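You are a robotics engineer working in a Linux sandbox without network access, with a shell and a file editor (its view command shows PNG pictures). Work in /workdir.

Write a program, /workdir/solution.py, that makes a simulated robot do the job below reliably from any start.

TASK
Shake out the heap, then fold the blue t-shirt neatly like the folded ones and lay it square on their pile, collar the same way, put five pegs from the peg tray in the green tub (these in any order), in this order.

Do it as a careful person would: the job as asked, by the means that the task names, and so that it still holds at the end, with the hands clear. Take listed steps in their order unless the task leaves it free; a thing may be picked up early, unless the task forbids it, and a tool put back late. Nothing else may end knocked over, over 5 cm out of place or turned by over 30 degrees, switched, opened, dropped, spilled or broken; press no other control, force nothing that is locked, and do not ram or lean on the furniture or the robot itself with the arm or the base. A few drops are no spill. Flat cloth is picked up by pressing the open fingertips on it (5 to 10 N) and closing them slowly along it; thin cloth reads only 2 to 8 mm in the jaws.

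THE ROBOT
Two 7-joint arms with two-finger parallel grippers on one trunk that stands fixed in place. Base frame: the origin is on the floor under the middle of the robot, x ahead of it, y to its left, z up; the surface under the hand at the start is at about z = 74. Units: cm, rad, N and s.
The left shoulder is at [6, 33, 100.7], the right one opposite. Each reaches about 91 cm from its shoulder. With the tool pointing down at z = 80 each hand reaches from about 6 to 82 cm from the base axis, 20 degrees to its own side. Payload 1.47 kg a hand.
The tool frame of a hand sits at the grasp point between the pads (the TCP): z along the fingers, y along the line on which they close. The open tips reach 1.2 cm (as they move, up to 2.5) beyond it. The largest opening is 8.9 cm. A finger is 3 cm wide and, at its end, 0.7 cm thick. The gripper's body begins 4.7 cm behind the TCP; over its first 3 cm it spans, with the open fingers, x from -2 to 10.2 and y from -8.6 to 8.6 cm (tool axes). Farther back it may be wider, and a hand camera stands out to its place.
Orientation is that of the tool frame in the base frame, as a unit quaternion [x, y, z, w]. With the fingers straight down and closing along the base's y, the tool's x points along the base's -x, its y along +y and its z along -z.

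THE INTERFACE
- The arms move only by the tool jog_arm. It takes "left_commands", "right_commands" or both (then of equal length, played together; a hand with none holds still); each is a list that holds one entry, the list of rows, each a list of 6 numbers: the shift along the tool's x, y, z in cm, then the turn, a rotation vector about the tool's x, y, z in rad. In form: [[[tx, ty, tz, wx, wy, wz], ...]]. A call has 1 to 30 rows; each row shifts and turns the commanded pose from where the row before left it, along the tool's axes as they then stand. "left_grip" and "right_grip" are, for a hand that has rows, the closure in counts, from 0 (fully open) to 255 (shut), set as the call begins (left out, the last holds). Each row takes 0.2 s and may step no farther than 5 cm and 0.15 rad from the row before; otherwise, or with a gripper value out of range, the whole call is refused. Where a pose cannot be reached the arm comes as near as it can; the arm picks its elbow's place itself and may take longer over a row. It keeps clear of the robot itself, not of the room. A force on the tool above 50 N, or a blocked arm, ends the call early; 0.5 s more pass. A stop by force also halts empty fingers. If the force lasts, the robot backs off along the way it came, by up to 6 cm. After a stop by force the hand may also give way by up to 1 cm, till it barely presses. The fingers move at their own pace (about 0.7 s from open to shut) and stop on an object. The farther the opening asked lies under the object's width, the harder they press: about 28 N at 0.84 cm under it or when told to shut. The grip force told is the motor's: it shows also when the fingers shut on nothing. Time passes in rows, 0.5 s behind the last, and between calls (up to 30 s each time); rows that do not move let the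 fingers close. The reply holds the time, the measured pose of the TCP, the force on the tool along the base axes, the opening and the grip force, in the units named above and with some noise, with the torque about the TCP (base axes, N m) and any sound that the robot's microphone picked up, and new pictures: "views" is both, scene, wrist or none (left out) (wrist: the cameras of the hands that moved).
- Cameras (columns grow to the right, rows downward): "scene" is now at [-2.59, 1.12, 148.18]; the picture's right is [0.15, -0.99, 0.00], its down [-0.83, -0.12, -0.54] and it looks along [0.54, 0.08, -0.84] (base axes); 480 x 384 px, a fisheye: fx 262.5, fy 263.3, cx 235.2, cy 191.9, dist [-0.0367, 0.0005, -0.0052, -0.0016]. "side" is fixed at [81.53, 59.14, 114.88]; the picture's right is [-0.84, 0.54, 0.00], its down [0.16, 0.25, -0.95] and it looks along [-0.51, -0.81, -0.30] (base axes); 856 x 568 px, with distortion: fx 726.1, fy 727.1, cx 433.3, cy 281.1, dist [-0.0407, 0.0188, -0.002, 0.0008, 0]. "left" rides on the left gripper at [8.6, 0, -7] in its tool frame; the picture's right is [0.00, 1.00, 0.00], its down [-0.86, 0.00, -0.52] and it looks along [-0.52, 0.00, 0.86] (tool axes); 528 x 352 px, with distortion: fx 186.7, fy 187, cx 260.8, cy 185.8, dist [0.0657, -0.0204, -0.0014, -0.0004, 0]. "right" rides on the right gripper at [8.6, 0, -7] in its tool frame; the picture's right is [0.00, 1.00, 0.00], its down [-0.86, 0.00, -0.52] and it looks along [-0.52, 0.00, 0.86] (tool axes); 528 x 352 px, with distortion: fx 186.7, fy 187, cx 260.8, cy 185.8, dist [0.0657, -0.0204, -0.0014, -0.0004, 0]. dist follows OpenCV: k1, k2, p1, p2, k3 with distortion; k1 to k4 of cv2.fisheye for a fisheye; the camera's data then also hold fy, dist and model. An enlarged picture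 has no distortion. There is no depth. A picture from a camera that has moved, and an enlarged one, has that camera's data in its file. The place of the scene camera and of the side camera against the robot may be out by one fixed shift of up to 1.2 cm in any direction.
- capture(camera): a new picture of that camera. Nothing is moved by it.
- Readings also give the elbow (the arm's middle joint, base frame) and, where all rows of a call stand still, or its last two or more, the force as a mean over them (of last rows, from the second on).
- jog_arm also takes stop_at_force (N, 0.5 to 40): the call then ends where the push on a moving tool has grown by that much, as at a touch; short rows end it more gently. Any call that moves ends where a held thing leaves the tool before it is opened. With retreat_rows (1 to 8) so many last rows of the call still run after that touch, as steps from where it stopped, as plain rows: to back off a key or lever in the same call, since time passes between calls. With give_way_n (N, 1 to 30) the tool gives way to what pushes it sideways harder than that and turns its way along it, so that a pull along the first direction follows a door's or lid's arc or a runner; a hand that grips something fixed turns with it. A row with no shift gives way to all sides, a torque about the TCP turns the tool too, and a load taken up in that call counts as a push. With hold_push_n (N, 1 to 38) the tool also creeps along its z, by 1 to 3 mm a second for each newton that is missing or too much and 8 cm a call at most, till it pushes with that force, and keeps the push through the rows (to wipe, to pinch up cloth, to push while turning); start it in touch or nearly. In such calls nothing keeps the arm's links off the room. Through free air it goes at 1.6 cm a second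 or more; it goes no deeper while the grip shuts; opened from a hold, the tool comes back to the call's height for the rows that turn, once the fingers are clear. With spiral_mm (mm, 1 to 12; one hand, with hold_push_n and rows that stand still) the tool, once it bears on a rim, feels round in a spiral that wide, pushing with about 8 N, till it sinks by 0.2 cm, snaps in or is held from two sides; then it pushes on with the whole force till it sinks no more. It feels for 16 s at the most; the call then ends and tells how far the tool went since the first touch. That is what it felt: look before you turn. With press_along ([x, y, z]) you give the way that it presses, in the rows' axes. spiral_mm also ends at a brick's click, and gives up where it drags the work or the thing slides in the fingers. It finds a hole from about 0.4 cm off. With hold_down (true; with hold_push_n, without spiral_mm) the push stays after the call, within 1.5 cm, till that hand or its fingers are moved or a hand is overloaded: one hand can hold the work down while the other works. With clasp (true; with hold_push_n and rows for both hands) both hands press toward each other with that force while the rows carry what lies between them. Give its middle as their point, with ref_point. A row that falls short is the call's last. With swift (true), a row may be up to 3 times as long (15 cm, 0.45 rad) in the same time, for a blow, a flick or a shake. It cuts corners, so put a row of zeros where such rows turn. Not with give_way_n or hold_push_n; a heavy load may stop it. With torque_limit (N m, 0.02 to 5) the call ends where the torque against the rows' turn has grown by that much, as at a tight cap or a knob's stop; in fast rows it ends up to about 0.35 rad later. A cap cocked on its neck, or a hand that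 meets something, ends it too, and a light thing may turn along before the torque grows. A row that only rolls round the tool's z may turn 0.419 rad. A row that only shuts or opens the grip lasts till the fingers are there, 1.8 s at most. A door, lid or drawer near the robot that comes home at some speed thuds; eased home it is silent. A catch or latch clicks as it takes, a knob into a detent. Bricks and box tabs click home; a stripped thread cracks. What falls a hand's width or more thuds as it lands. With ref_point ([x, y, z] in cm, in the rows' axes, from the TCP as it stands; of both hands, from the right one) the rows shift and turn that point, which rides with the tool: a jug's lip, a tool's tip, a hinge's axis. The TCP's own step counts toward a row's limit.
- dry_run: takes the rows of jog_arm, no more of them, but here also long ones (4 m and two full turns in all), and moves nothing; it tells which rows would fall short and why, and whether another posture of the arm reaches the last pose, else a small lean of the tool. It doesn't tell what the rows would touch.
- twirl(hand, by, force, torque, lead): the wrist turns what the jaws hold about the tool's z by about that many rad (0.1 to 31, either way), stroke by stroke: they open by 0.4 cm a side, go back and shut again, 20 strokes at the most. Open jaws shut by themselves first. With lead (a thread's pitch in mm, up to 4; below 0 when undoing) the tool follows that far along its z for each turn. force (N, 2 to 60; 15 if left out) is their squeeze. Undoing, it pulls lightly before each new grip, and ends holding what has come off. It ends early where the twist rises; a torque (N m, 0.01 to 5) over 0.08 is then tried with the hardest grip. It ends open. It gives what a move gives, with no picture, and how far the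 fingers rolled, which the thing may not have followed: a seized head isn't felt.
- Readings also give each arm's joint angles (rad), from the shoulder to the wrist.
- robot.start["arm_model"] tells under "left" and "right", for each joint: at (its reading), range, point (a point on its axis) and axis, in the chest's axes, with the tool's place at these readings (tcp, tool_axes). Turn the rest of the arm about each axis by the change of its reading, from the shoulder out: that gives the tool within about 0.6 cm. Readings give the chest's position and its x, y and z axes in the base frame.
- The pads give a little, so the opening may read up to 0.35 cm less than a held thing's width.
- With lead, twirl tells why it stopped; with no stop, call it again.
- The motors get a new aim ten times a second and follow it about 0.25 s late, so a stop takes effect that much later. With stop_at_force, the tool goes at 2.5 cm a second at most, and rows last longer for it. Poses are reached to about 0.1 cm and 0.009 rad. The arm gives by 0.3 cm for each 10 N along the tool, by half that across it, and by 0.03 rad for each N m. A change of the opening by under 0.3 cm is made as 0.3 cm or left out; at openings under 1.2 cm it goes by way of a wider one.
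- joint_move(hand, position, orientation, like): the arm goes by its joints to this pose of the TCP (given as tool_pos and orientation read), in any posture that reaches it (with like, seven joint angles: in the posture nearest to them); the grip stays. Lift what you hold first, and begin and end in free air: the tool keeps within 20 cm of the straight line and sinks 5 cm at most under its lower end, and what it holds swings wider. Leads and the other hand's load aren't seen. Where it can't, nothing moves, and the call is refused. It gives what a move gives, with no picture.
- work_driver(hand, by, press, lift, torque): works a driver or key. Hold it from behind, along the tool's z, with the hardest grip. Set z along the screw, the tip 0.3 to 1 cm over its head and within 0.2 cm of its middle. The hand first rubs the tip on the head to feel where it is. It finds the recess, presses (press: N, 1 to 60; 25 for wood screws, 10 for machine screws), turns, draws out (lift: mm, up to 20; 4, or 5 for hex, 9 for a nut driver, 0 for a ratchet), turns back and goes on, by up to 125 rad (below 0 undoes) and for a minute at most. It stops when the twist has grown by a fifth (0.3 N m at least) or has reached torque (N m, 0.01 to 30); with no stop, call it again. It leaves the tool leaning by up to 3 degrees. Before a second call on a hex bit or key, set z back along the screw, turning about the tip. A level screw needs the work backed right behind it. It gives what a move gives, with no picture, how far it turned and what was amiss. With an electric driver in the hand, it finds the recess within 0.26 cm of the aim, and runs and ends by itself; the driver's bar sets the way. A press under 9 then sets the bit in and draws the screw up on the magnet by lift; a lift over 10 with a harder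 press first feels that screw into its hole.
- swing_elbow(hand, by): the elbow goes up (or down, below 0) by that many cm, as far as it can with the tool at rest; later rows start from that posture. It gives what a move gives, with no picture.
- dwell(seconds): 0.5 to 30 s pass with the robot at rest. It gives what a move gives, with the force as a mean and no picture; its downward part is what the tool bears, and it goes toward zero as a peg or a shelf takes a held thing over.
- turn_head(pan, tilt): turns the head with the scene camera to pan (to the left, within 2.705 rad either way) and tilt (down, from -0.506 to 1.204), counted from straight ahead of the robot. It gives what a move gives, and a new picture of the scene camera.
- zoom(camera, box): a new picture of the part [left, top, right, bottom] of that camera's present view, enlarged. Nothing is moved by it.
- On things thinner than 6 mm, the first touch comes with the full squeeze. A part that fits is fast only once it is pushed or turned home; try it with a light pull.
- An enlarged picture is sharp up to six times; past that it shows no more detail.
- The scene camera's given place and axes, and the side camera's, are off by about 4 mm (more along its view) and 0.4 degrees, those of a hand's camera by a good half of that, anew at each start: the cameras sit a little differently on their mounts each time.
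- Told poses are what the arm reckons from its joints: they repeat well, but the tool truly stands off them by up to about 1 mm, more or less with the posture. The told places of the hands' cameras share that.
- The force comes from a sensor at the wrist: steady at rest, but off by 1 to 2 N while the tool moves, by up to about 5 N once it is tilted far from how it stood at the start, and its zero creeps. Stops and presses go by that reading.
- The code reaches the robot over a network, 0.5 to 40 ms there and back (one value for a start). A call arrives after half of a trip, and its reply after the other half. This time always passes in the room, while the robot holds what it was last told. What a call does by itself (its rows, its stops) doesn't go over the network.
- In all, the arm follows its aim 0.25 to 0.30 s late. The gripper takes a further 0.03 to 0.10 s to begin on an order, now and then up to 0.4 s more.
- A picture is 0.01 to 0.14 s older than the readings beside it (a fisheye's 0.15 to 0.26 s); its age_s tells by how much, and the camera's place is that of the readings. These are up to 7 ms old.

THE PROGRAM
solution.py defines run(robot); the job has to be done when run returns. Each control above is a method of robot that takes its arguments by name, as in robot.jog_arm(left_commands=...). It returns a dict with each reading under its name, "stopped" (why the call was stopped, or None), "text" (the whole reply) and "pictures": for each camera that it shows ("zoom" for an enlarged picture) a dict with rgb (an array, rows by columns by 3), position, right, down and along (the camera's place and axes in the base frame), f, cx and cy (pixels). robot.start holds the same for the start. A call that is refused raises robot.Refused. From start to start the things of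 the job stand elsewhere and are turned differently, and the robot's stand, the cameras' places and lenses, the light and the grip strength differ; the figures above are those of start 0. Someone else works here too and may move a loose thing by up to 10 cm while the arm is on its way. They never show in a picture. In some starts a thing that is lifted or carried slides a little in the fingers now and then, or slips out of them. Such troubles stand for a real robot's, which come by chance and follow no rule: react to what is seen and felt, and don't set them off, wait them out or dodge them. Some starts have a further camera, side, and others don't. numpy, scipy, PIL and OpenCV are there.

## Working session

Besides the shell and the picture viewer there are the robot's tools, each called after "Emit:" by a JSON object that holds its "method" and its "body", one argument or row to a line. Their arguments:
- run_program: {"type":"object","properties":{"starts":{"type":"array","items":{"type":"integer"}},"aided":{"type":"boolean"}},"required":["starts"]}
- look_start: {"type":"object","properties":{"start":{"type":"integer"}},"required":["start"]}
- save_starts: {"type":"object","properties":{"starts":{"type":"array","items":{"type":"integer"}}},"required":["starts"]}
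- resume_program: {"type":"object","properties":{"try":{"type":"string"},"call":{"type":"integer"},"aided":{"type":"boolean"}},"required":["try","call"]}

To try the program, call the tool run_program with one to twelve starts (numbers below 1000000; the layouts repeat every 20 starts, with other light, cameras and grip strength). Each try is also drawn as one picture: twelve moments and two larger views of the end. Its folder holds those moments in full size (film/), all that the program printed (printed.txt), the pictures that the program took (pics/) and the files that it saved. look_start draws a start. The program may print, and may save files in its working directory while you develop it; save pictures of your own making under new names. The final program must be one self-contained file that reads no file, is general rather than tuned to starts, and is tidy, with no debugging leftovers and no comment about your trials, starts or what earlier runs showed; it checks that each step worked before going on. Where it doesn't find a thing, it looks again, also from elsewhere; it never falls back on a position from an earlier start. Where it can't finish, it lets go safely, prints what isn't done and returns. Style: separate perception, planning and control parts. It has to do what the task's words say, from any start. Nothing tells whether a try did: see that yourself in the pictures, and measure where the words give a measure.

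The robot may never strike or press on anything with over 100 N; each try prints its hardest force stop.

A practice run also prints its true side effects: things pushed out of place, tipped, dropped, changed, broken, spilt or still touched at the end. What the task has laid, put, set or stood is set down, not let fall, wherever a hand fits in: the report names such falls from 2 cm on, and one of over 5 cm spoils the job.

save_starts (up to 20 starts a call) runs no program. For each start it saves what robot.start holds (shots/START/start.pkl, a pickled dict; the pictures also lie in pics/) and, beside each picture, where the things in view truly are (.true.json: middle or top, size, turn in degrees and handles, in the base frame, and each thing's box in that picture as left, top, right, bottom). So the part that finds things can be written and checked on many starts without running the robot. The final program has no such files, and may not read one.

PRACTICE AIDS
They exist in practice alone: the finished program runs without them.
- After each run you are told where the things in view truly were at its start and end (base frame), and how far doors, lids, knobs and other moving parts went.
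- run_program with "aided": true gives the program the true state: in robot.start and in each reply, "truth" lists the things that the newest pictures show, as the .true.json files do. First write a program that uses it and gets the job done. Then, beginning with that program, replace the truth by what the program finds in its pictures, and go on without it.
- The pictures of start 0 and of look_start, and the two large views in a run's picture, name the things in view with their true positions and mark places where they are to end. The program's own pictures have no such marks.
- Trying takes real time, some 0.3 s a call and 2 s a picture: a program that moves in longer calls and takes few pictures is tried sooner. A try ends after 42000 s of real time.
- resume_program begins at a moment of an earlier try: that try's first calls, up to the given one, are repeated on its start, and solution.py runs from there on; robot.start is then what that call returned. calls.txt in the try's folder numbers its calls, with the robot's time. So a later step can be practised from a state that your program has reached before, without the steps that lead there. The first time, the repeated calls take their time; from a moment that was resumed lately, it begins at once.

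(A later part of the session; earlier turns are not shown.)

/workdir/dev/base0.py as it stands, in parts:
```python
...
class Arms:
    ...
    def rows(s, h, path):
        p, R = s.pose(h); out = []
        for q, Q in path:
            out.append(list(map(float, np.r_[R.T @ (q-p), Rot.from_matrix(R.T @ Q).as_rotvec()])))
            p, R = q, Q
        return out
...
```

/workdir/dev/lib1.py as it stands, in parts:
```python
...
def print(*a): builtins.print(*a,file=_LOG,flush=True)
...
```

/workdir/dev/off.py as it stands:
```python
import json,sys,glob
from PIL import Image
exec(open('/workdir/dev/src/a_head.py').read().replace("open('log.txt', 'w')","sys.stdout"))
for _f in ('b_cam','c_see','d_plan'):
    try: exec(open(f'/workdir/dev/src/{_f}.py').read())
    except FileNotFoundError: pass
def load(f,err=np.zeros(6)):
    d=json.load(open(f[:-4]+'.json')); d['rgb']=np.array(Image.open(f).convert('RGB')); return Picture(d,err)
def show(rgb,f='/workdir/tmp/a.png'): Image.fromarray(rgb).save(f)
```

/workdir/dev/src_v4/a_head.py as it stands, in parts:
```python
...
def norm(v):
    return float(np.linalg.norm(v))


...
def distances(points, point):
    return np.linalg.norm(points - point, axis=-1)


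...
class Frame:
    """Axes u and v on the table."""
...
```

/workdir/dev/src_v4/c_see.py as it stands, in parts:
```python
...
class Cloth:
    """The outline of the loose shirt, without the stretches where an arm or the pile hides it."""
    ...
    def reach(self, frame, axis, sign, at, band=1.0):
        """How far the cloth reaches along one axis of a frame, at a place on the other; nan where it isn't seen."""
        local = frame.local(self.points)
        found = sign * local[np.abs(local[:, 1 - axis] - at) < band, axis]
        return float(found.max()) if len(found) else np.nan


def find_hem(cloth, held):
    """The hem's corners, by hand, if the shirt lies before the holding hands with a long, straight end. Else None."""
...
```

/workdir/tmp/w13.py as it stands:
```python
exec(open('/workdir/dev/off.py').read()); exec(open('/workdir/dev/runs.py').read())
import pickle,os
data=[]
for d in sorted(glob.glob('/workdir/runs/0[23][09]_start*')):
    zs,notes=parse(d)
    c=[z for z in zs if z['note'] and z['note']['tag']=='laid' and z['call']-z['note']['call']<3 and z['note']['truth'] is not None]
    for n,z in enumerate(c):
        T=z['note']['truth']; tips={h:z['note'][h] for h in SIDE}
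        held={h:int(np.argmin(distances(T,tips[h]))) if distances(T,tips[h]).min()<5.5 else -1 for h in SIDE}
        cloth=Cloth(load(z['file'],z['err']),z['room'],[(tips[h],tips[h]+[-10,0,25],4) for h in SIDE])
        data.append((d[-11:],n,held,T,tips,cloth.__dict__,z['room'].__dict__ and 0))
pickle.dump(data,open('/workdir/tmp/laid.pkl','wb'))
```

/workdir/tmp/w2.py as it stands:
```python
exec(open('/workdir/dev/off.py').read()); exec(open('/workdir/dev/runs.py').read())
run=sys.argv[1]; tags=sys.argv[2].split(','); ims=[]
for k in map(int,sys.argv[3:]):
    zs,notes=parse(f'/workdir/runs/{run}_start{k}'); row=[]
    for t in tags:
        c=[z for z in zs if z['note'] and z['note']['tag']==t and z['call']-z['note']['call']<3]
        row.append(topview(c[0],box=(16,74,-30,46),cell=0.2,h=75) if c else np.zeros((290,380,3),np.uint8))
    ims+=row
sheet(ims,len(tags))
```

View /workdir/tmp/a.png

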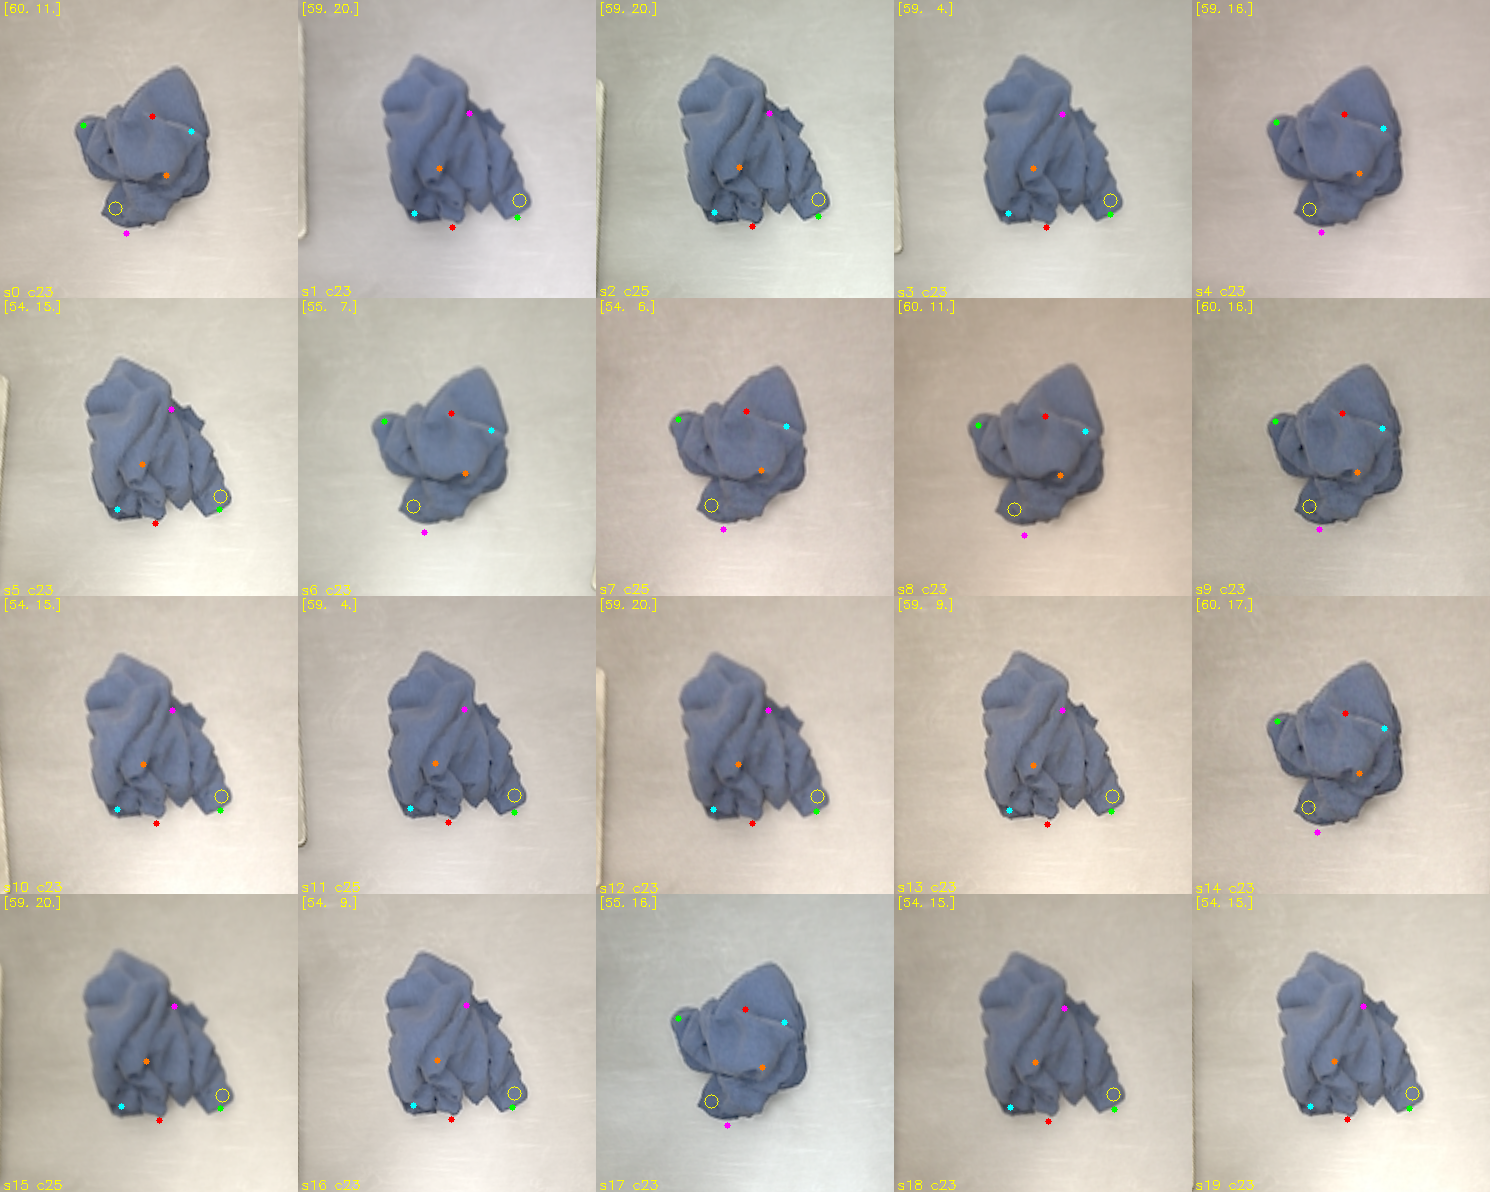

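```bash
cd /workdir; sed -i "s#glob.glob('/workdir/runs/0\[23\]\[09\]_start\*')#glob.glob('/workdir/runs/0[23][09]_start*')+glob.glob('/workdir/runs/03[3-9]_start*')#" tmp/w13.py; sed -i "s/z\['room'\].__dict__ and 0/dict(z,room=None,note=None,px=None,d=d)/" tmp/w13.py; python3 tmp/w13.py; cat > tmp/x7.py <<'EOF'
exec(open('/workdir/dev/off.py').read()); exec(open('/workdir/dev/runs.py').read())
import pickle
N='ROGCN'; rows=[]
for name,n,held,T,tips,cd,z in pickle.load(open('/workdir/tmp/laid.pkl','rb')):
    cloth=Cloth.__new__(Cloth); cloth.__dict__=cd
    mid=(tips['left']+tips['right'])[:2]/2; half=norm(tips['left']-tips['right'])/2
    near=lambda p:(lambda dd:N[dd.argmin()]+('%d'%dd.min() if dd.min()>5.5 else ''))(distances(T[:,:2],p[:2]))
    x,y=(cloth.all-mid).T
    out=[(s*y[(x<-11)]).max()-half if (x<-11).any() else np.nan for s in (1,-1)]
    f=Frame(mid,0)
    rows.append((near(tips['left'])+'+'+near(tips['right']),name,n,'out',np.array(out),'diff %.1f'%(out[0]-out[1]),'depth',np.array([cloth.reach(f,0,-1,v,1.5) for v in (16,8,0,-8,-16)]),'HEM' if find_hem(cloth,mid) else ''))
for r in sorted(rows,key=lambda r:r[0]): print(*r)
EOF
python3 tmp/x7.py
```

```text
C+G 029_start10 1 out [3.4 2.8] diff 0.6 depth [37.5 38.2 39.  39.5 39.7] HEM
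C+G 029_start12 1 out [ 4.6 -0.5] diff 5.1 depth [38.5 39.8 40.3 40.5 39.9] HEM
C+G 029_start15 4 out [7.4 0.9] diff 6.6 depth [39.2 40.1 40.8 41.5 41.5] HEM
C+G 029_start17 2 out [3.4 1.7] diff 1.8 depth [35.3 36.5 36.8 36.8 36.5] HEM
C+G 029_start18 2 out [ 6.9 -0.6] diff 7.5 depth [40.8 41.3 41.5 41.3 40.6] HEM
C+G 029_start19 1 out [5.  2.7] diff 2.3 depth [38.1 38.7 39.3 39.5 39.5] HEM
C+G /029_start8 1 out [4.7 1.6] diff 3.1 depth [39.4 39.9 40.1 40.4 40.4] HEM
C+G 030_start10 1 out [2.1 3.2] diff -1.1 depth [35.4 35.7 35.2 34.9 34.5] HEM
C+G 030_start14 1 out [5.1 0.7] diff 4.5 depth [39.3 39.6 40.  40.  39.3] HEM
C+G 030_start16 3 out [4.8 1.6] diff 3.1 depth [36.8 37.3 37.5 37.5 37.3] HEM
C+G 030_start17 1 out [5.1 2. ] diff 3.0 depth [39.9 40.4 40.4 40.4 40.4] HEM
C+G 030_start18 1 out [5.1 2.3] diff 2.8 depth [36.8 37.3 37.7 38.  38.3] HEM
C+G 030_start19 5 out [4.7 0.6] diff 4.0 depth [38.6 39.  39.  39.  38.5] HEM
C+G /030_start9 2 out [-1.2  5.5] diff -6.8 depth [37.  37.3 37.8 35.9 35. ] HEM
C+G /033_start3 2 out [-4.4 11.3] diff -15.7 depth [22.5 39.2 39.5 39.1 38.2] HEM
C+G /033_start8 2 out [-6.6 11.5] diff -18.1 depth [10.6 30.6 31.5 31.  29. ] 
C+G5 029_start15 1 out [5.4 3.7] diff 1.7 depth [39.7 41.3 42.3 42.5 42.3] HEM
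C+R /033_start3 1 out [ 9.2 -3.6] diff 12.8 depth [43.5 43.4 45.  39.9 32.1] 
C+R /033_start8 1 out [ 7.4 12.6] diff -5.2 depth [43.7 44.6 44.4 42.8 32.5] 
G+C 029_start11 1 out [0.2 6. ] diff -5.8 depth [38.8 39.  39.  38.6 38.2] HEM
G+C 029_start13 3 out [5.8 1.6] diff 4.2 depth [36.  36.6 37.  37.4 37.4] HEM
G+C /029_start9 3 out [5.5 0.8] diff 4.8 depth [35.3 36.2 37.2 37.8 38. ] HEM
G+C 030_start12 3 out [4.8 1.4] diff 3.4 depth [35.4 35.8 35.8 36.1 36.2] HEM
G+C 030_start15 3 out [4.4 2.7] diff 1.8 depth [34.9 35.7 36.3 36.4 36.8] HEM
G+C /033_start1 1 out [ 5.  -3.5] diff 8.5 depth [42.3 43.  43.3 43.1 42.6] HEM
G+C 033_start13 1 out [2.3 4.4] diff -2.1 depth [39.1 39.8 39.5 39.3 39. ] HEM
G+C /033_start2 1 out [ 7.1 -1.8] diff 8.9 depth [38.  39.3 40.4 41.2 41.2] HEM
G+C /033_start4 1 out [1.1 4.1] diff -3.0 depth [41.7 42.7 42.9 42.9 42.4] HEM
G+C /033_start5 1 out [1.5 4.3] diff -2.8 depth [41.3 41.5 41.3 41.3 41. ] HEM
G+C /033_start6 1 out [2.4 4.5] diff -2.1 depth [40.6 41.  40.8 40.6 40.8] HEM
G+C /033_start7 1 out [3.6 1.7] diff 2.0 depth [49.  48.2 47.8 46.9 46. ] HEM
G+R 029_start11 0 out [ 8.7 -0.8] diff 9.6 depth [26.4 28.2 29.5 29.7 25.7] 
G+R 029_start16 4 out [6.  3.7] diff 2.3 depth [23.3 29.3 30.7 31.9 32.4] 
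G+R /033_start1 0 out [ 8.4 -5.9] diff 14.4 depth [25.2 29.  30.6 17.8 11.5] 
G+R 033_start13 0 out [ 8.9 -2.7] diff 11.7 depth [27.3 29.1 31.3 32.  22.8] 
G+R /033_start2 0 out [10.2 -5.7] diff 15.9 depth [27.7 31.3 34.  26.8 11.3] 
G+R /033_start4 0 out [ 3.7 -0.2] diff 3.9 depth [23.7 28.3 31.3 31.8 15.4] 
G+R /033_start5 0 out [10.3  3.6] diff 6.7 depth [30.  33.5 34.7 35.5 18.9] 
G+R /033_start6 0 out [6.3 2. ] diff 4.3 depth [26.8 28.  30.1 32.3 32.2] 
G+R /033_start7 0 out [ 5.9 -3.8] diff 9.6 depth [25.6 30.5 33.5 25.6 15.4] 
N+O 030_start11 1 out [11.   8.2] diff 2.8 depth [17.6 21.9 26.9 30.9 33.3] 
N+O 030_start11 3 out [-12.7   6.6] diff -19.3 depth [ 8.6 11.  18.5 25.8 30.3] 
N+R 030_start11 0 out [12.1  6.6] diff 5.5 depth [15.6 18.5 21.2 24.1 27.2] 
N+R 030_start11 2 out [-2.5  6.5] diff -9.0 depth [14.2 12.3 18.9 26.5 30.2] 
N+R 030_start11 4 out [-14.8   3.8] diff -18.7 depth [ 5.3 10.9  5.3 17.7 19.7] 
N+R /033_start0 0 out [9.3 5.1] diff 4.2 depth [19.5 25.  23.6 27.  28.9] 
N+R 033_start11 0 out [11.3 -3.6] diff 15.0 depth [17.7 21.  16.8 14.4 12.2] 
N+R 033_start11 1 out [11.5 -0.3] diff 11.8 depth [16.4 21.5 20.7 16.7 13.8] 
N+R 033_start14 0 out [ 9.2 -0. ] diff 9.3 depth [19.9 23.4 21.3 19.3 20.1] 
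N+R /033_start8 0 out [8.2 2.6] diff 5.6 depth [17.4 16.8 13.1 16.8 20.2] 
N11+R /033_start3 0 out [  8.1 -14.6] diff 22.7 depth [21.2 23.4 25.1 10.9  9.6] 
O+C 029_start13 2 out [-3.2 10.7] diff -13.9 depth [27.9 28.5 29.3 29.5 29. ] 
O+C 029_start14 3 out [1.2 5.6] diff -4.4 depth [26.2 27.1 27.7 29.3 24.6] 
O+C 029_start16 3 out [1.2 5.8] diff -4.6 depth [26.8 27.2 26.7 24.9 23.5] 
O+C /029_start9 2 out [-2.9 10.2] diff -13.1 depth [28.  28.  28.8 29.1 29.6] 
O+C /029_start9 5 out [1.8 9.2] diff -7.4 depth [34.7 35.5 34.6 32.9 29.9] 
O+C 030_start12 2 out [-2.7  6.6] diff -9.3 depth [28.1 28.8 28.5 27.9 26.9] 
O+C 030_start15 2 out [-6.   6.9] diff -12.9 depth [24.8 26.6 27.8 27.2 26. ] 
O+G 029_start14 2 out [8.8 6.3] diff 2.5 depth [31.2 31.1 30.2 38.  41.3] 
O+G 029_start18 1 out [12.2  8.4] diff 3.8 depth [36.  49.2 48.1 46.7 41.6] 
O+G8 030_start12 1 out [ 7.1 12.8] diff -5.7 depth [26.3 26.7 26.2 27.7 34.4] 
O+N 029_start13 1 out [ 6.1 10.3] diff -4.2 depth [26.3 25.6 24.3 21.6 25.1] 
O+N 029_start16 2 out [ 8.4 10.5] diff -2.1 depth [29.6 26.8 23.3 20.1 21. ] 
O+N /029_start9 1 out [ 6.7 12.7] diff -6.0 depth [26.3 26.1 24.9 22.3 26.6] 
O+N 030_start13 3 out [  6.2 -25.4] diff 31.6 depth [31.8 24.1  5.8  2.7  2.7] 
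O+N 030_start15 1 out [ 6.9 12. ] diff -5.1 depth [24.5 24.  23.  19.9 24.9] 
O+N 030_start19 2 out [ 8.6 11.1] diff -2.5 depth [34.8 32.5 29.  25.5 20.7] 
O+N /030_start8 1 out [3.3 9.9] diff -6.7 depth [25.8 23.5 19.7 17.  17.3] 
O+N 033_start14 2 out [-3.8  9.6] diff -13.3 depth [24.2 23.7 20.5 21.  20.2] 
O+R /029_start9 4 out [8.2 5.2] diff 3.0 depth [49.  49.9 47.7 48.5 46. ] 
O+R /033_start1 2 out [6.2 1.9] diff 4.3 depth [48.8 46.7 48.6 46.3 45.6] 
O+R 033_start14 1 out [ 4.1 -4.1] diff 8.1 depth [46.  44.5 42.8 34.8  nan] 
O8+N /030_start8 3 out [ 5.2 -9.5] diff 14.6 depth [26.7 24.7 16.9 11.3  9.7] 
R+C 030_start13 5 out [-16.6   6.8] diff -23.4 depth [-0.5  8.4 18.2 27.7 35.3] 
R+C 030_start16 1 out [ 0.4 10.8] diff -10.4 depth [33.  38.  41.9 47.6 43.4] 
R+G 029_start10 0 out [-0.4 10.4] diff -10.8 depth [17.9 30.6 31.3 30.5 27.7] 
R+G 029_start14 0 out [-2.   9.1] diff -11.1 depth [15.4 19.9 18.8 14.8 11.7] 
R+G 029_start15 0 out [0.5 9.9] diff -9.4 depth [20.6 24.  28.3 27.5 24.2] 
R+G 029_start15 3 out [3.2 8.7] diff -5.5 depth [28.1 34.7 34.8 32.9 29.4] 
R+G 029_start17 1 out [-0.1  9. ] diff -9.1 depth [29.5 30.5 30.7 30.  29.5] 
R+G 029_start19 0 out [ 0.1 11.5] diff -11.4 depth [18.6 30.7 31.3 30.3 27.9] 
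R+G /029_start8 0 out [2.4 8.8] diff -6.4 depth [16.9 34.5 33.8 31.8 28.2] 
R+G 030_start10 0 out [-0.7  7.8] diff -8.5 depth [29.1 30.4 30.4 28.9 27.6] 
R+G 030_start13 1 out [-7.6  9.2] diff -16.8 depth [10.5 13.7 15.5 16.6 16.9] 
R+G 030_start13 2 out [-7.3  1.1] diff -8.4 depth [10.4 14.3 16.2 17.5 17.4] 
R+G 030_start14 0 out [7.1 9.5] diff -2.4 depth [38.1 37.2 35.8 33.6 31.1] 
R+G 030_start16 0 out [-4.5  2.4] diff -6.8 depth [11.3 17.6 20.1 22.  17.3] 
R+G 030_start16 2 out [-2.4  9.9] diff -12.2 depth [27.5 27.9 28.1 27.6 27.5] 
R+G 030_start17 0 out [4.7 6.8] diff -2.1 depth [35.3 35.3 34.  32.  29.4] 
R+G 030_start18 0 out [-1.4  9. ] diff -10.4 depth [14.1 29.8 30.1 28.8 26.1] 
R+G 030_start19 4 out [0.3 6.6] diff -6.3 depth [20.3 28.3 27.1 26.  24.1] 
R+G /030_start9 1 out [-2.7  8.3] diff -11.0 depth [16.5 35.3 33.7 32.5 30.6] 
R+G5 029_start12 0 out [0.1 9.3] diff -9.2 depth [15.7 21.2 25.2 24.  20.6] 
R+G7 029_start16 0 out [ 1.7 10.2] diff -8.4 depth [21.3 22.8 25.7 25.6 24. ] 
R+G9 030_start12 0 out [0.9 8.4] diff -7.5 depth [21.2 21.8 23.1 21.  17.2] 
R+G9 030_start19 0 out [-1.3  7.5] diff -8.8 depth [21.3 24.6 27.5 26.3 23.1] 
R+N 029_start13 0 out [ 6.6 10.2] diff -3.6 depth [25.1 23.2 20.9 18.2 18.9] 
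R+N 029_start14 1 out [-2.8 -3.7] diff 0.9 depth [15.  19.4 20.8 19.2 13.5] 
R+N 029_start16 1 out [-5.7  2.4] diff -8.1 depth [12.1 19.8 18.9 16.7 18.5] 
R+N 029_start17 0 out [7.1 4.8] diff 2.3 depth [23.9 26.4 27.6 27.6 33. ] 
R+N /029_start9 0 out [ 3.  14.8] diff -11.8 depth [29.2 27.1 24.7 21.4 17.3] 
R+N 030_start13 0 out [-7.3 10.6] diff -17.9 depth [10.4 14.9 19.2 22.7 20.1] 
R+N 030_start13 4 out [2.7 1.7] diff 1.0 depth [16.6 22.3 21.5 21.2 16.9] 
R+N 030_start15 0 out [4.8 9.5] diff -4.7 depth [24.8 21.8 18.7 17.7 16.1] 
R+N 030_start19 1 out [-4.3 -0.7] diff -3.6 depth [11.2 17.  18.9 16.2 17.6] 
R+N 030_start19 3 out [ 6.9 14. ] diff -7.1 depth [26.9 26.5 26.1 24.5 25. ] 
R+N /030_start8 0 out [ 3.9 10.9] diff -7.0 depth [25.8 23.5 21.6 19.6 16. ] 
R+N /030_start9 0 out [2.1 4.1] diff -2.0 depth [15.7 18.2 18.  18.5 25.4] 
R+N6 029_start18 0 out [ 3.3 10.1] diff -6.9 depth [22.6 23.7 23.2 21.7 18.7] 
R+O 029_start15 2 out [5.3 6.6] diff -1.3 depth [51.3 55.7 57.3 55.5 51.9] 
R6+N /030_start8 2 out [5.1 2.6] diff 2.5 depth [30.2 29.3 23.3 15.7 13.7] 
R6+N /030_start8 5 out [nan nan] diff nan depth [8.6 5.7 6.3 7.5 5.8] 
R9+N /030_start8 4 out [  4.3 -23.4] diff 27.7 depth [17.6 19.9  8.4  9.4  7.5] 
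```

```bash
cd /workdir; for k in 3 4 5 6 7; do echo "== $k"; sed -n '/side right/,/released/p' runs/033_start$k/log.txt | grep -vE "track|rim|slid tray|torque|beyond" | sed -E 's/j1j3.*//' | cut -c1-250 | grep -E -A1 "packet|folded|pinch|shut|put|released|pile" | grep -v "^--" | tail -22; done
```

```text
== 3
   folded <[31.2 -3.2] 0.0 > length 36.76 [36.51, 36.76, 36.76, 36.75, nan] left [15.8, 24.26, 29.88, 28.18, 26.18, 24.21, 24.21] right [14.05, 14.95, 14.53, 14.54, 14.53, 14.29, 13.7]
   pinch [['right', array([45.1, 26. ]), 47.86, 0.65, -0.2], ['left', array([65.3, 20.1]), 0.0, 0.0, -0.07]]
[173 321.6s 7690] shut L [65.  19.9 74.2] 0.4 [-0.4  0.2  7.6] R [45.6 26.6 75.1] 0.45 [ 0.2 -1.   7.6] 
      hem [[37.7, 19.6, 75.0], [38.9, -13.1, 76.9]] slv [[48.4, -1.8, 77.0], [44.0, 25.3, 76.2]] neck [31.6, -2.7, 74.2] open 0.39 top 79.2
   packet <[50.  -2.7] -0.6 [36.9 28.4]> collar [31.6 -2.8] gap 0.97
   pile <[57.3 47.4] 5.2 [34.7 27.3]> tray <[57.2 47.6] 4.0 [36.7 33.6]>
      hem [[39.9, 5.3, 77.0], [38.9, -13.2, 76.9]] slv [[48.2, -2.5, 75.9], [43.3, -5.3, 77.8]] neck [31.7, -2.6, 74.2] open 0.29 top 79.2
   pile <[45.2 32.7] 90.0 [35.4 27.5]> tray <[45.1 33.4] 88.9 [36.7 33.6]>
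   packet <[50.  -2.7] -0.6 [36.9 28.5]> collar [31.6 -2.8] gap 0.98
   VARIANT deep 1 release 1 inner 1
   pinch [['left', array([ 41.9, -16. ]), 3.89, 0.0, 0.07], ['right', array([ 65.3, -14.4]), 3.89, 0.0, 0.07]]
   REFUSED left [ 41.9 -16.   89.5   0.1   0.    0.1] it found no way there; nothing moved
[220 428.2s 8242] shut L [ 42.  -16.1  75.1] 0.91 [0.6 0.4 7.1] R [ 65.4 -14.2  74.7] 0.83 [0.5 0.6 6.6] 
      hem [[39.5, 3.4, 77.0], [38.9, -15.0, 74.5]] slv [[48.2, -4.1, 75.9], [43.2, -7.0, 77.8]] neck [31.6, -5.0, 74.2] open 0.28 top 79.0
[221 435.5s 8414] packet hang L [ 41.1  14.1 120.6] 0.77 [ 0.3 -0.1 -1.2] R [ 54.   -5.6 120.5] 0.72 [-0.4  0.3 -0.8] 
      hem [[42.2, 16.0, 81.8], [39.5, 16.3, 118.4]] slv [[48.2, 12.1, 109.0], [46.3, 6.7, 75.7]] neck [35.4, 18.1, 103.8] open 0.07 top 123.2
[231 452.5s 8799] put L [54.9 41.5 81.4] 0.77 [-0.4  0.  -0.3] R [54.9 18.2 81.4] 0.67 [-0.2 -0.1  0.3] 
      hem [[47.6, 42.4, 78.7], [55.0, 44.3, 79.0]] slv [[46.3, 36.9, 80.0], [42.8, 28.1, 78.5]] neck [38.5, 48.5, 78.6] open 0.25 top 84.1
[242 466.5s 8869] released L [ 45.2  21.6 105.3] 8.03 [ 0.1 -0.1 -0.2] R [ 41.9 -32.  102. ] 4.48 [ 0.2 -0.1 -0.1] 
== 4
   folded <[27.7 -1.8] 5.0 > length 36.26 [35.92, 36.35, 36.3, 35.76, nan] left [17.09, 26.85, 29.65, 30.3, 29.16, 23.91, 23.81] right [12.23, 13.42, 14.57, 15.01, 15.39, 14.86, 14.71]
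   pinch [['right', array([37.9, 27.6]), 53.63, 0.65, -0.2], ['left', array([59.2, 24. ]), 5.04, 0.0, -0.07]]
[188 365.2s 7949] shut L [58.9 23.7 74.3] 0.51 [-1.2 -0.6  8.4] R [38.5 28.1 74.9] 0.35 [ 0.7 -1.7  7. ] 
      hem [[33.4, 18.8, 76.2], [38.9, -2.0, 76.6]] slv [[42.4, -6.8, 77.5], [41.6, 27.3, 74.1]] neck [28.9, -0.6, 74.2] open 0.4 top 79.2
   packet <[45.7  1.7] 6.0 [36.3 27.6]> collar [27.6  0.7] gap 1.03
   pile <[48.8 62.4] 3.4 [34.5 27.3]> tray <[48.8 62.6] 2.3 [36.5 33.8]>
      hem [[36.1, 10.5, 77.0], [38.1, -0.5, 76.0]] slv [[41.6, -5.1, 77.1], [44.5, 6.2, 77.5]] neck [28.1, 1.1, 74.2] open 0.29 top 79.5
   pile <[45.1 39.9] 88.9 [34.7 27.1]> tray <[44.8 38.8] 88.9 [36.5 33.8]>
   packet <[45.7  1.7] 6.1 [36.3 27.7]> collar [27.6  0.7] gap 0.98
   VARIANT deep 1 release 1 inner 1
   pinch [['left', array([ 39.3, -10.4]), 4.32, 0.0, 0.07], ['right', array([62. , -8.6]), 4.32, 0.0, 0.07]]
[236 478.0s 8581] shut L [ 39.4 -10.5  75. ] 0.64 [ 1.7 -0.9  7.2] R [62.2 -8.3 74.8] 0.77 [-0.7  0.3  7.5] 
      hem [[35.7, 8.7, 77.0], [38.0, -2.7, 76.7]] slv [[41.7, -7.0, 76.7], [44.3, 4.7, 77.5]] neck [28.2, -1.2, 74.2] open 0.27 top 79.5
[237 484.4s 8711] packet hang L [ 42.2  18.3 120.7] 0.61 [ 0.3 -1.  -0.8] R [ 54.3  -0.9 120.5] 0.67 [-0.1 -0.2 -0.3] 
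      hem [[47.3, 21.4, 86.4], [44.4, 20.5, 111.9]] slv [[52.4, 15.7, 109.5], [44.3, 12.4, 74.8]] neck [38.0, 26.3, 106.5] open 0.08 top 123.3
[247 500.9s 9045] put L [54.7 47.1 81.6] 0.61 [-0.3 -0.7  0.5] R [54.2 24.2 81.6] 0.67 [-0.9 -0.3  0.6] 
      hem [[46.2, 46.5, 80.1], [48.8, 47.0, 79.4]] slv [[47.5, 41.8, 79.7], [45.3, 39.5, 79.0]] neck [41.6, 57.2, 78.6] open 0.24 top 84.3
[258 515.6s 9098] released L [ 44.9  29.1 105.3] 8.0 [ 0.2 -0.7  0.1] R [ 42. -32. 102.] 4.48 [ 0.  -0.4 -0.1] 
== 5
   folded <[28.4  1.3] 4.9 > length 36.17 [35.75, 36.3, 36.15, 37.89, nan] left [16.1, 22.78, 27.35, 29.24, 25.86, 23.68, 23.91] right [13.46, 13.94, 14.55, 14.68, 14.68, 14.82, 14.88]
   pinch [['right', array([43.1, 31.2]), 51.39, 0.65, -0.2], ['left', array([59.7, 27. ]), 4.88, 0.0, -0.07]]
[174 332.3s 7651] shut L [59.3 26.9 74.3] 0.4 [-2.7  0.1  8.9] R [43.6 31.8 75. ] 0.71 [ 0.7 -1.9  7. ] 
      hem [[30.6, 22.6, 77.1], [38.8, -6.3, 77.3]] slv [[50.8, -0.5, 77.5], [41.8, 30.2, 76.1]] neck [29.6, 2.0, 74.2] open 0.39 top 80.2
   packet <[47.2  3.5] 0.3 [36.2 28.4]> collar [29.1  3.6] gap 2.19
   pile <[47.1 58.6] -4.1 [34.5 27.3]> tray <[47.2 58.8] -5.3 [36.5 33.5]>
      hem [[34.9, 13.5, 76.5], [38.7, -5.5, 77.2]] slv [[50.9, -0.4, 77.5], [42.2, 3.2, 77.3]] neck [30.1, 3.6, 74.2] open 0.29 top 80.2
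   pile <[44.5 39.3] 90.0 [35.1 27.3]> tray <[44.5 39.4] 88.9 [36.5 33.5]>
   packet <[47.2  3.5] 0.3 [36.2 28.5]> collar [29.1  3.5] gap 2.13
   VARIANT deep 0 release 1 inner 0
   pinch [['left', array([37.7, -9.6]), -0.04, 0.0, 0.07], ['right', array([62.3, -9.6]), -0.04, 0.0, 0.07]]
[221 439.8s 8210] shut L [37.6 -9.7 74.4] 0.37 [-1.1  1.1  6.7] R [62.5 -9.3 74.6] 0.53 [-0.4  0.1  7. ] 
      hem [[34.9, 12.7, 76.5], [38.6, -6.5, 75.4]] slv [[50.4, -1.7, 77.8], [42.6, 2.7, 77.3]] neck [30.2, 2.8, 74.2] open 0.29 top 79.5
[222 446.2s 8338] packet hang L [ 41.1  20.7 120.6] 0.37 [-0.8  0.6 -0.1] R [ 54.3  -0.  120.4] 0.47 [-0.3  0.4 -1.1] 
      hem [[50.1, 9.9, 74.8], [55.5, 7.4, 93.9]] slv [[46.4, 16.0, 109.2], [45.3, 14.6, 75.2]] neck [37.8, 25.7, 106.1] open 0.08 top 123.1
[232 461.3s 8666] put L [55.2 48.7 81.4] 0.37 [-1.   0.5  0.2] R [55.3 24.1 81.4] 0.47 [-0.8  0.  -0.4] 
      hem [[53.7, 26.8, 78.5], [40.6, 30.7, 80.7]] slv [[49.1, 42.3, 81.2], [43.7, 36.9, 78.5]] neck [42.3, 55.5, 78.7] open 0.27 top 84.7
[243 476.3s 8730] released L [ 44.5  28.3 105.3] 8.0 [-0.8  0.5  0.2] R [ 42.  -32.1 102. ] 4.5 [ 0.2 -0.6  0.2] 
== 6
   folded <[29.7 -2.6] 4.2 > length 36.27 [36.37, 36.25, 36.25, 36.54, nan] left [16.7, 25.28, 29.3, 28.6, 26.63, 23.63, 23.65] right [12.17, 12.92, 13.29, 13.9, 14.02, 14.13, 12.81]
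   pinch [['right', array([42.9, 27.2]), 49.92, 0.65, -0.2], ['left', array([61.8, 22.6]), 4.2, 0.0, -0.07]]
[175 337.2s 7576] shut L [61.5 22.6 74.3] 0.35 [-0.9  0.3  8. ] R [43.4 27.7 75.1] 0.43 [-0.2 -2.   7.2] 
      hem [[34.9, 16.8, 76.0], [44.1, -8.2, 75.5]] slv [[43.1, 1.1, 77.5], [40.9, 25.2, 77.6]] neck [30.0, -1.5, 74.2] open 0.38 top 80.0
   packet <[47.3 -0.7] 4.1 [36.2 25.2]> collar [29.2 -0.6] gap 0.74
   pile <[47.9 55.1] 0.0 [34.6 27.2]> tray <[47.9 55.2] 0.0 [36.6 33.7]>
      hem [[36.4, 6.2, 76.8], [42.9, -7.9, 75.3]] slv [[42.4, 2.2, 77.0], [43.9, -7.3, 78.8]] neck [29.1, -0.4, 74.2] open 0.26 top 80.1
   pile <[44.4 34.9] 90.0 [34.7 27.3]> tray <[44.7 34.6] 90.0 [36.6 33.7]>
   packet <[47.3 -0.7] 4.2 [36.3 25.2]> collar [29.2 -0.6] gap 0.71
   VARIANT deep 0 release 1 inner 1
   pinch [['left', array([ 40.5, -12.4]), 3.58, 0.0, 0.07], ['right', array([ 63.2, -11. ]), 3.58, 0.0, 0.07]]
[224 447.1s 8312] shut L [ 40.5 -12.8  74.9] 0.64 [-0.1  0.5  7.1] R [ 63.3 -11.   74.3] 0.17 [-2.1 -1.3  7.2] 
      hem [[35.9, 5.2, 76.8], [42.8, -8.5, 75.1]] slv [[41.9, 0.9, 76.5], [43.8, -8.0, 79.4]] neck [28.8, -1.8, 74.2] open 0.26 top 80.3
[225 453.8s 8455] packet hang L [ 42.1  16.2 120.7] 0.55 [ 0.7  0.2 -1. ] R [ 54.1  -2.8 120.6] 0.17 [-0.4  0.  -0.6] 
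      hem [[45.6, 22.3, 86.2], [45.3, 15.3, 115.3]] slv [[47.9, 18.6, 105.9], [43.9, 12.2, 74.5]] neck [37.1, 24.3, 105.3] open 0.08 top 122.2
[235 469.0s 8739] put L [55.1 42.4 81.4] 0.55 [ 0.  -0.3 -0.1] R [55.2 19.5 81.3] 0.17 [-0.3 -0.7  0.2] 
      hem [[44.7, 48.5, 79.0], [49.5, 40.3, 79.9]] slv [[44.6, 41.0, 80.7], [43.2, 30.3, 78.5]] neck [40.5, 52.2, 78.6] open 0.24 top 84.2
[246 483.2s 8795] released L [ 44.5  24.  105.2] 8.03 [ 0.3  0.  -0.4] R [ 42.  -31.9 102. ] 4.52 [-0.4 -0.5 -0.3] 
== 7
   folded <[25.7 -2.9] 3.4 > length 35.89 [35.86, 35.89, 35.94, 36.54, nan] left [21.95, 25.47, 28.94, 29.09, 27.94, 25.91, 23.11] right [13.94, 14.24, 14.73, 15.57, 15.86, 15.87, 14.9]
   pinch [['right', array([37.5, 26.1]), 53.3, 0.65, -0.2], ['left', array([57.8, 21.2]), 3.37, 0.0, -0.07]]
[172 334.5s 7454] shut L [57.5 21.1 74.3] 0.41 [-1.3  0.2  8.5] R [38.  26.7 75.2] 0.35 [ 1.5 -2.2  6.9] 
      hem [[29.1, 19.2, 74.8], [33.3, -12.7, 75.9]] slv [[43.4, -2.5, 77.3], [39.6, 24.6, 74.1]] neck [27.3, -1.8, 74.2] open 0.4 top 79.4
   packet <[42.8 -0.2] 1.6 [35.4 24. ]> collar None gap 2.6
   pile <[50.9 53.1] 2.6 [34.5 27.1]> tray <[50.9 53.2] 2.0 [36.5 33.5]>
      hem [[33.5, 7.5, 75.6], [30.4, -7.7, 75.9]] slv [[42.2, 1.8, 77.2], [42.9, -3.3, 77.7]] neck [25.5, 4.3, 74.2] open 0.24 top 79.4
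   pile <[51. 53.] 2.4 [34.4 27.1]> tray <[51.  53.2] 1.8 [36.4 33.4]>
      hem [[33.5, 7.5, 75.6], [30.4, -7.7, 75.9]] slv [[42.2, 1.8, 77.2], [42.9, -3.3, 77.7]] neck [25.5, 4.3, 74.2] open 0.24 top 79.4
   pile <[51.  52.9] 3.2 [34.4 27.2]> tray <[51.  53.2] 2.0 [36.4 33.5]>
      hem [[33.5, 7.5, 75.6], [30.4, -7.7, 75.9]] slv [[42.2, 1.8, 77.2], [42.9, -3.3, 77.7]] neck [25.5, 4.3, 74.2] open 0.24 top 79.4
   pile <[44.1 33.1] 90.0 [35.2 27. ]> tray <[44.5 34. ] 89.4 [36.4 33.5]>
   packet <[42.8 -0.2] 1.7 [35.3 23.9]> collar None gap 2.58
   VARIANT deep 0 release 1 inner 0
   pinch [['left', array([ 33.9, -10.3]), -0.48, 0.0, 0.07], ['right', array([ 57.7, -10.5]), -0.48, 0.0, 0.07]]
[241 475.3s 8182] shut L [ 33.8 -10.4  74.9] 0.41 [-0.2  0.4  7. ] R [ 57.9 -10.1  74.9] 0.27 [0.2 0.  6.5] 
      hem [[33.1, 6.5, 75.6], [30.4, -10.0, 74.6]] slv [[41.9, 0.9, 77.2], [42.7, -4.1, 77.7]] neck [25.1, 3.1, 74.2] open 0.23 top 79.1
[242 481.9s 8312] packet hang L [ 41.3  19.4 120.5] 0.35 [ 0.3  0.1 -0.1] R [ 54.1  -0.9 120.5] 0.24 [ 1.1 -0.8 -0.8] 
      hem [[54.0, 8.6, 74.6], [59.9, -1.4, 88.7]] slv [[47.4, 14.3, 106.0], [36.6, 9.7, 74.1]] neck [37.4, 26.3, 104.4] open 0.13 top 122.8
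[252 496.9s 8623] put L [54.8 42.  81.6] 0.35 [-0.3  0.   0.4] R [54.7 18.1 81.5] 0.24 [-0.1 -0.5  0.1] 
      hem [[51.3, 7.7, 74.2], [44.2, 14.9, 79.9]] slv [[41.9, 35.8, 80.1], [40.9, 31.9, 78.5]] neck [40.1, 49.3, 79.4] open 0.26 top 87.1
[263 511.8s 8679] released L [ 44.2  22.2 105.3] 8.07 [0.1 0.2 0.5] R [ 42. -32. 102.] 4.51 [ 0.1 -0.2  0. ] 
```

```bash
cd /workdir; python3 tmp/w2.py 033 "crossed,side right,side left" 3 4 5 6 7
```

```text
(no output)
```

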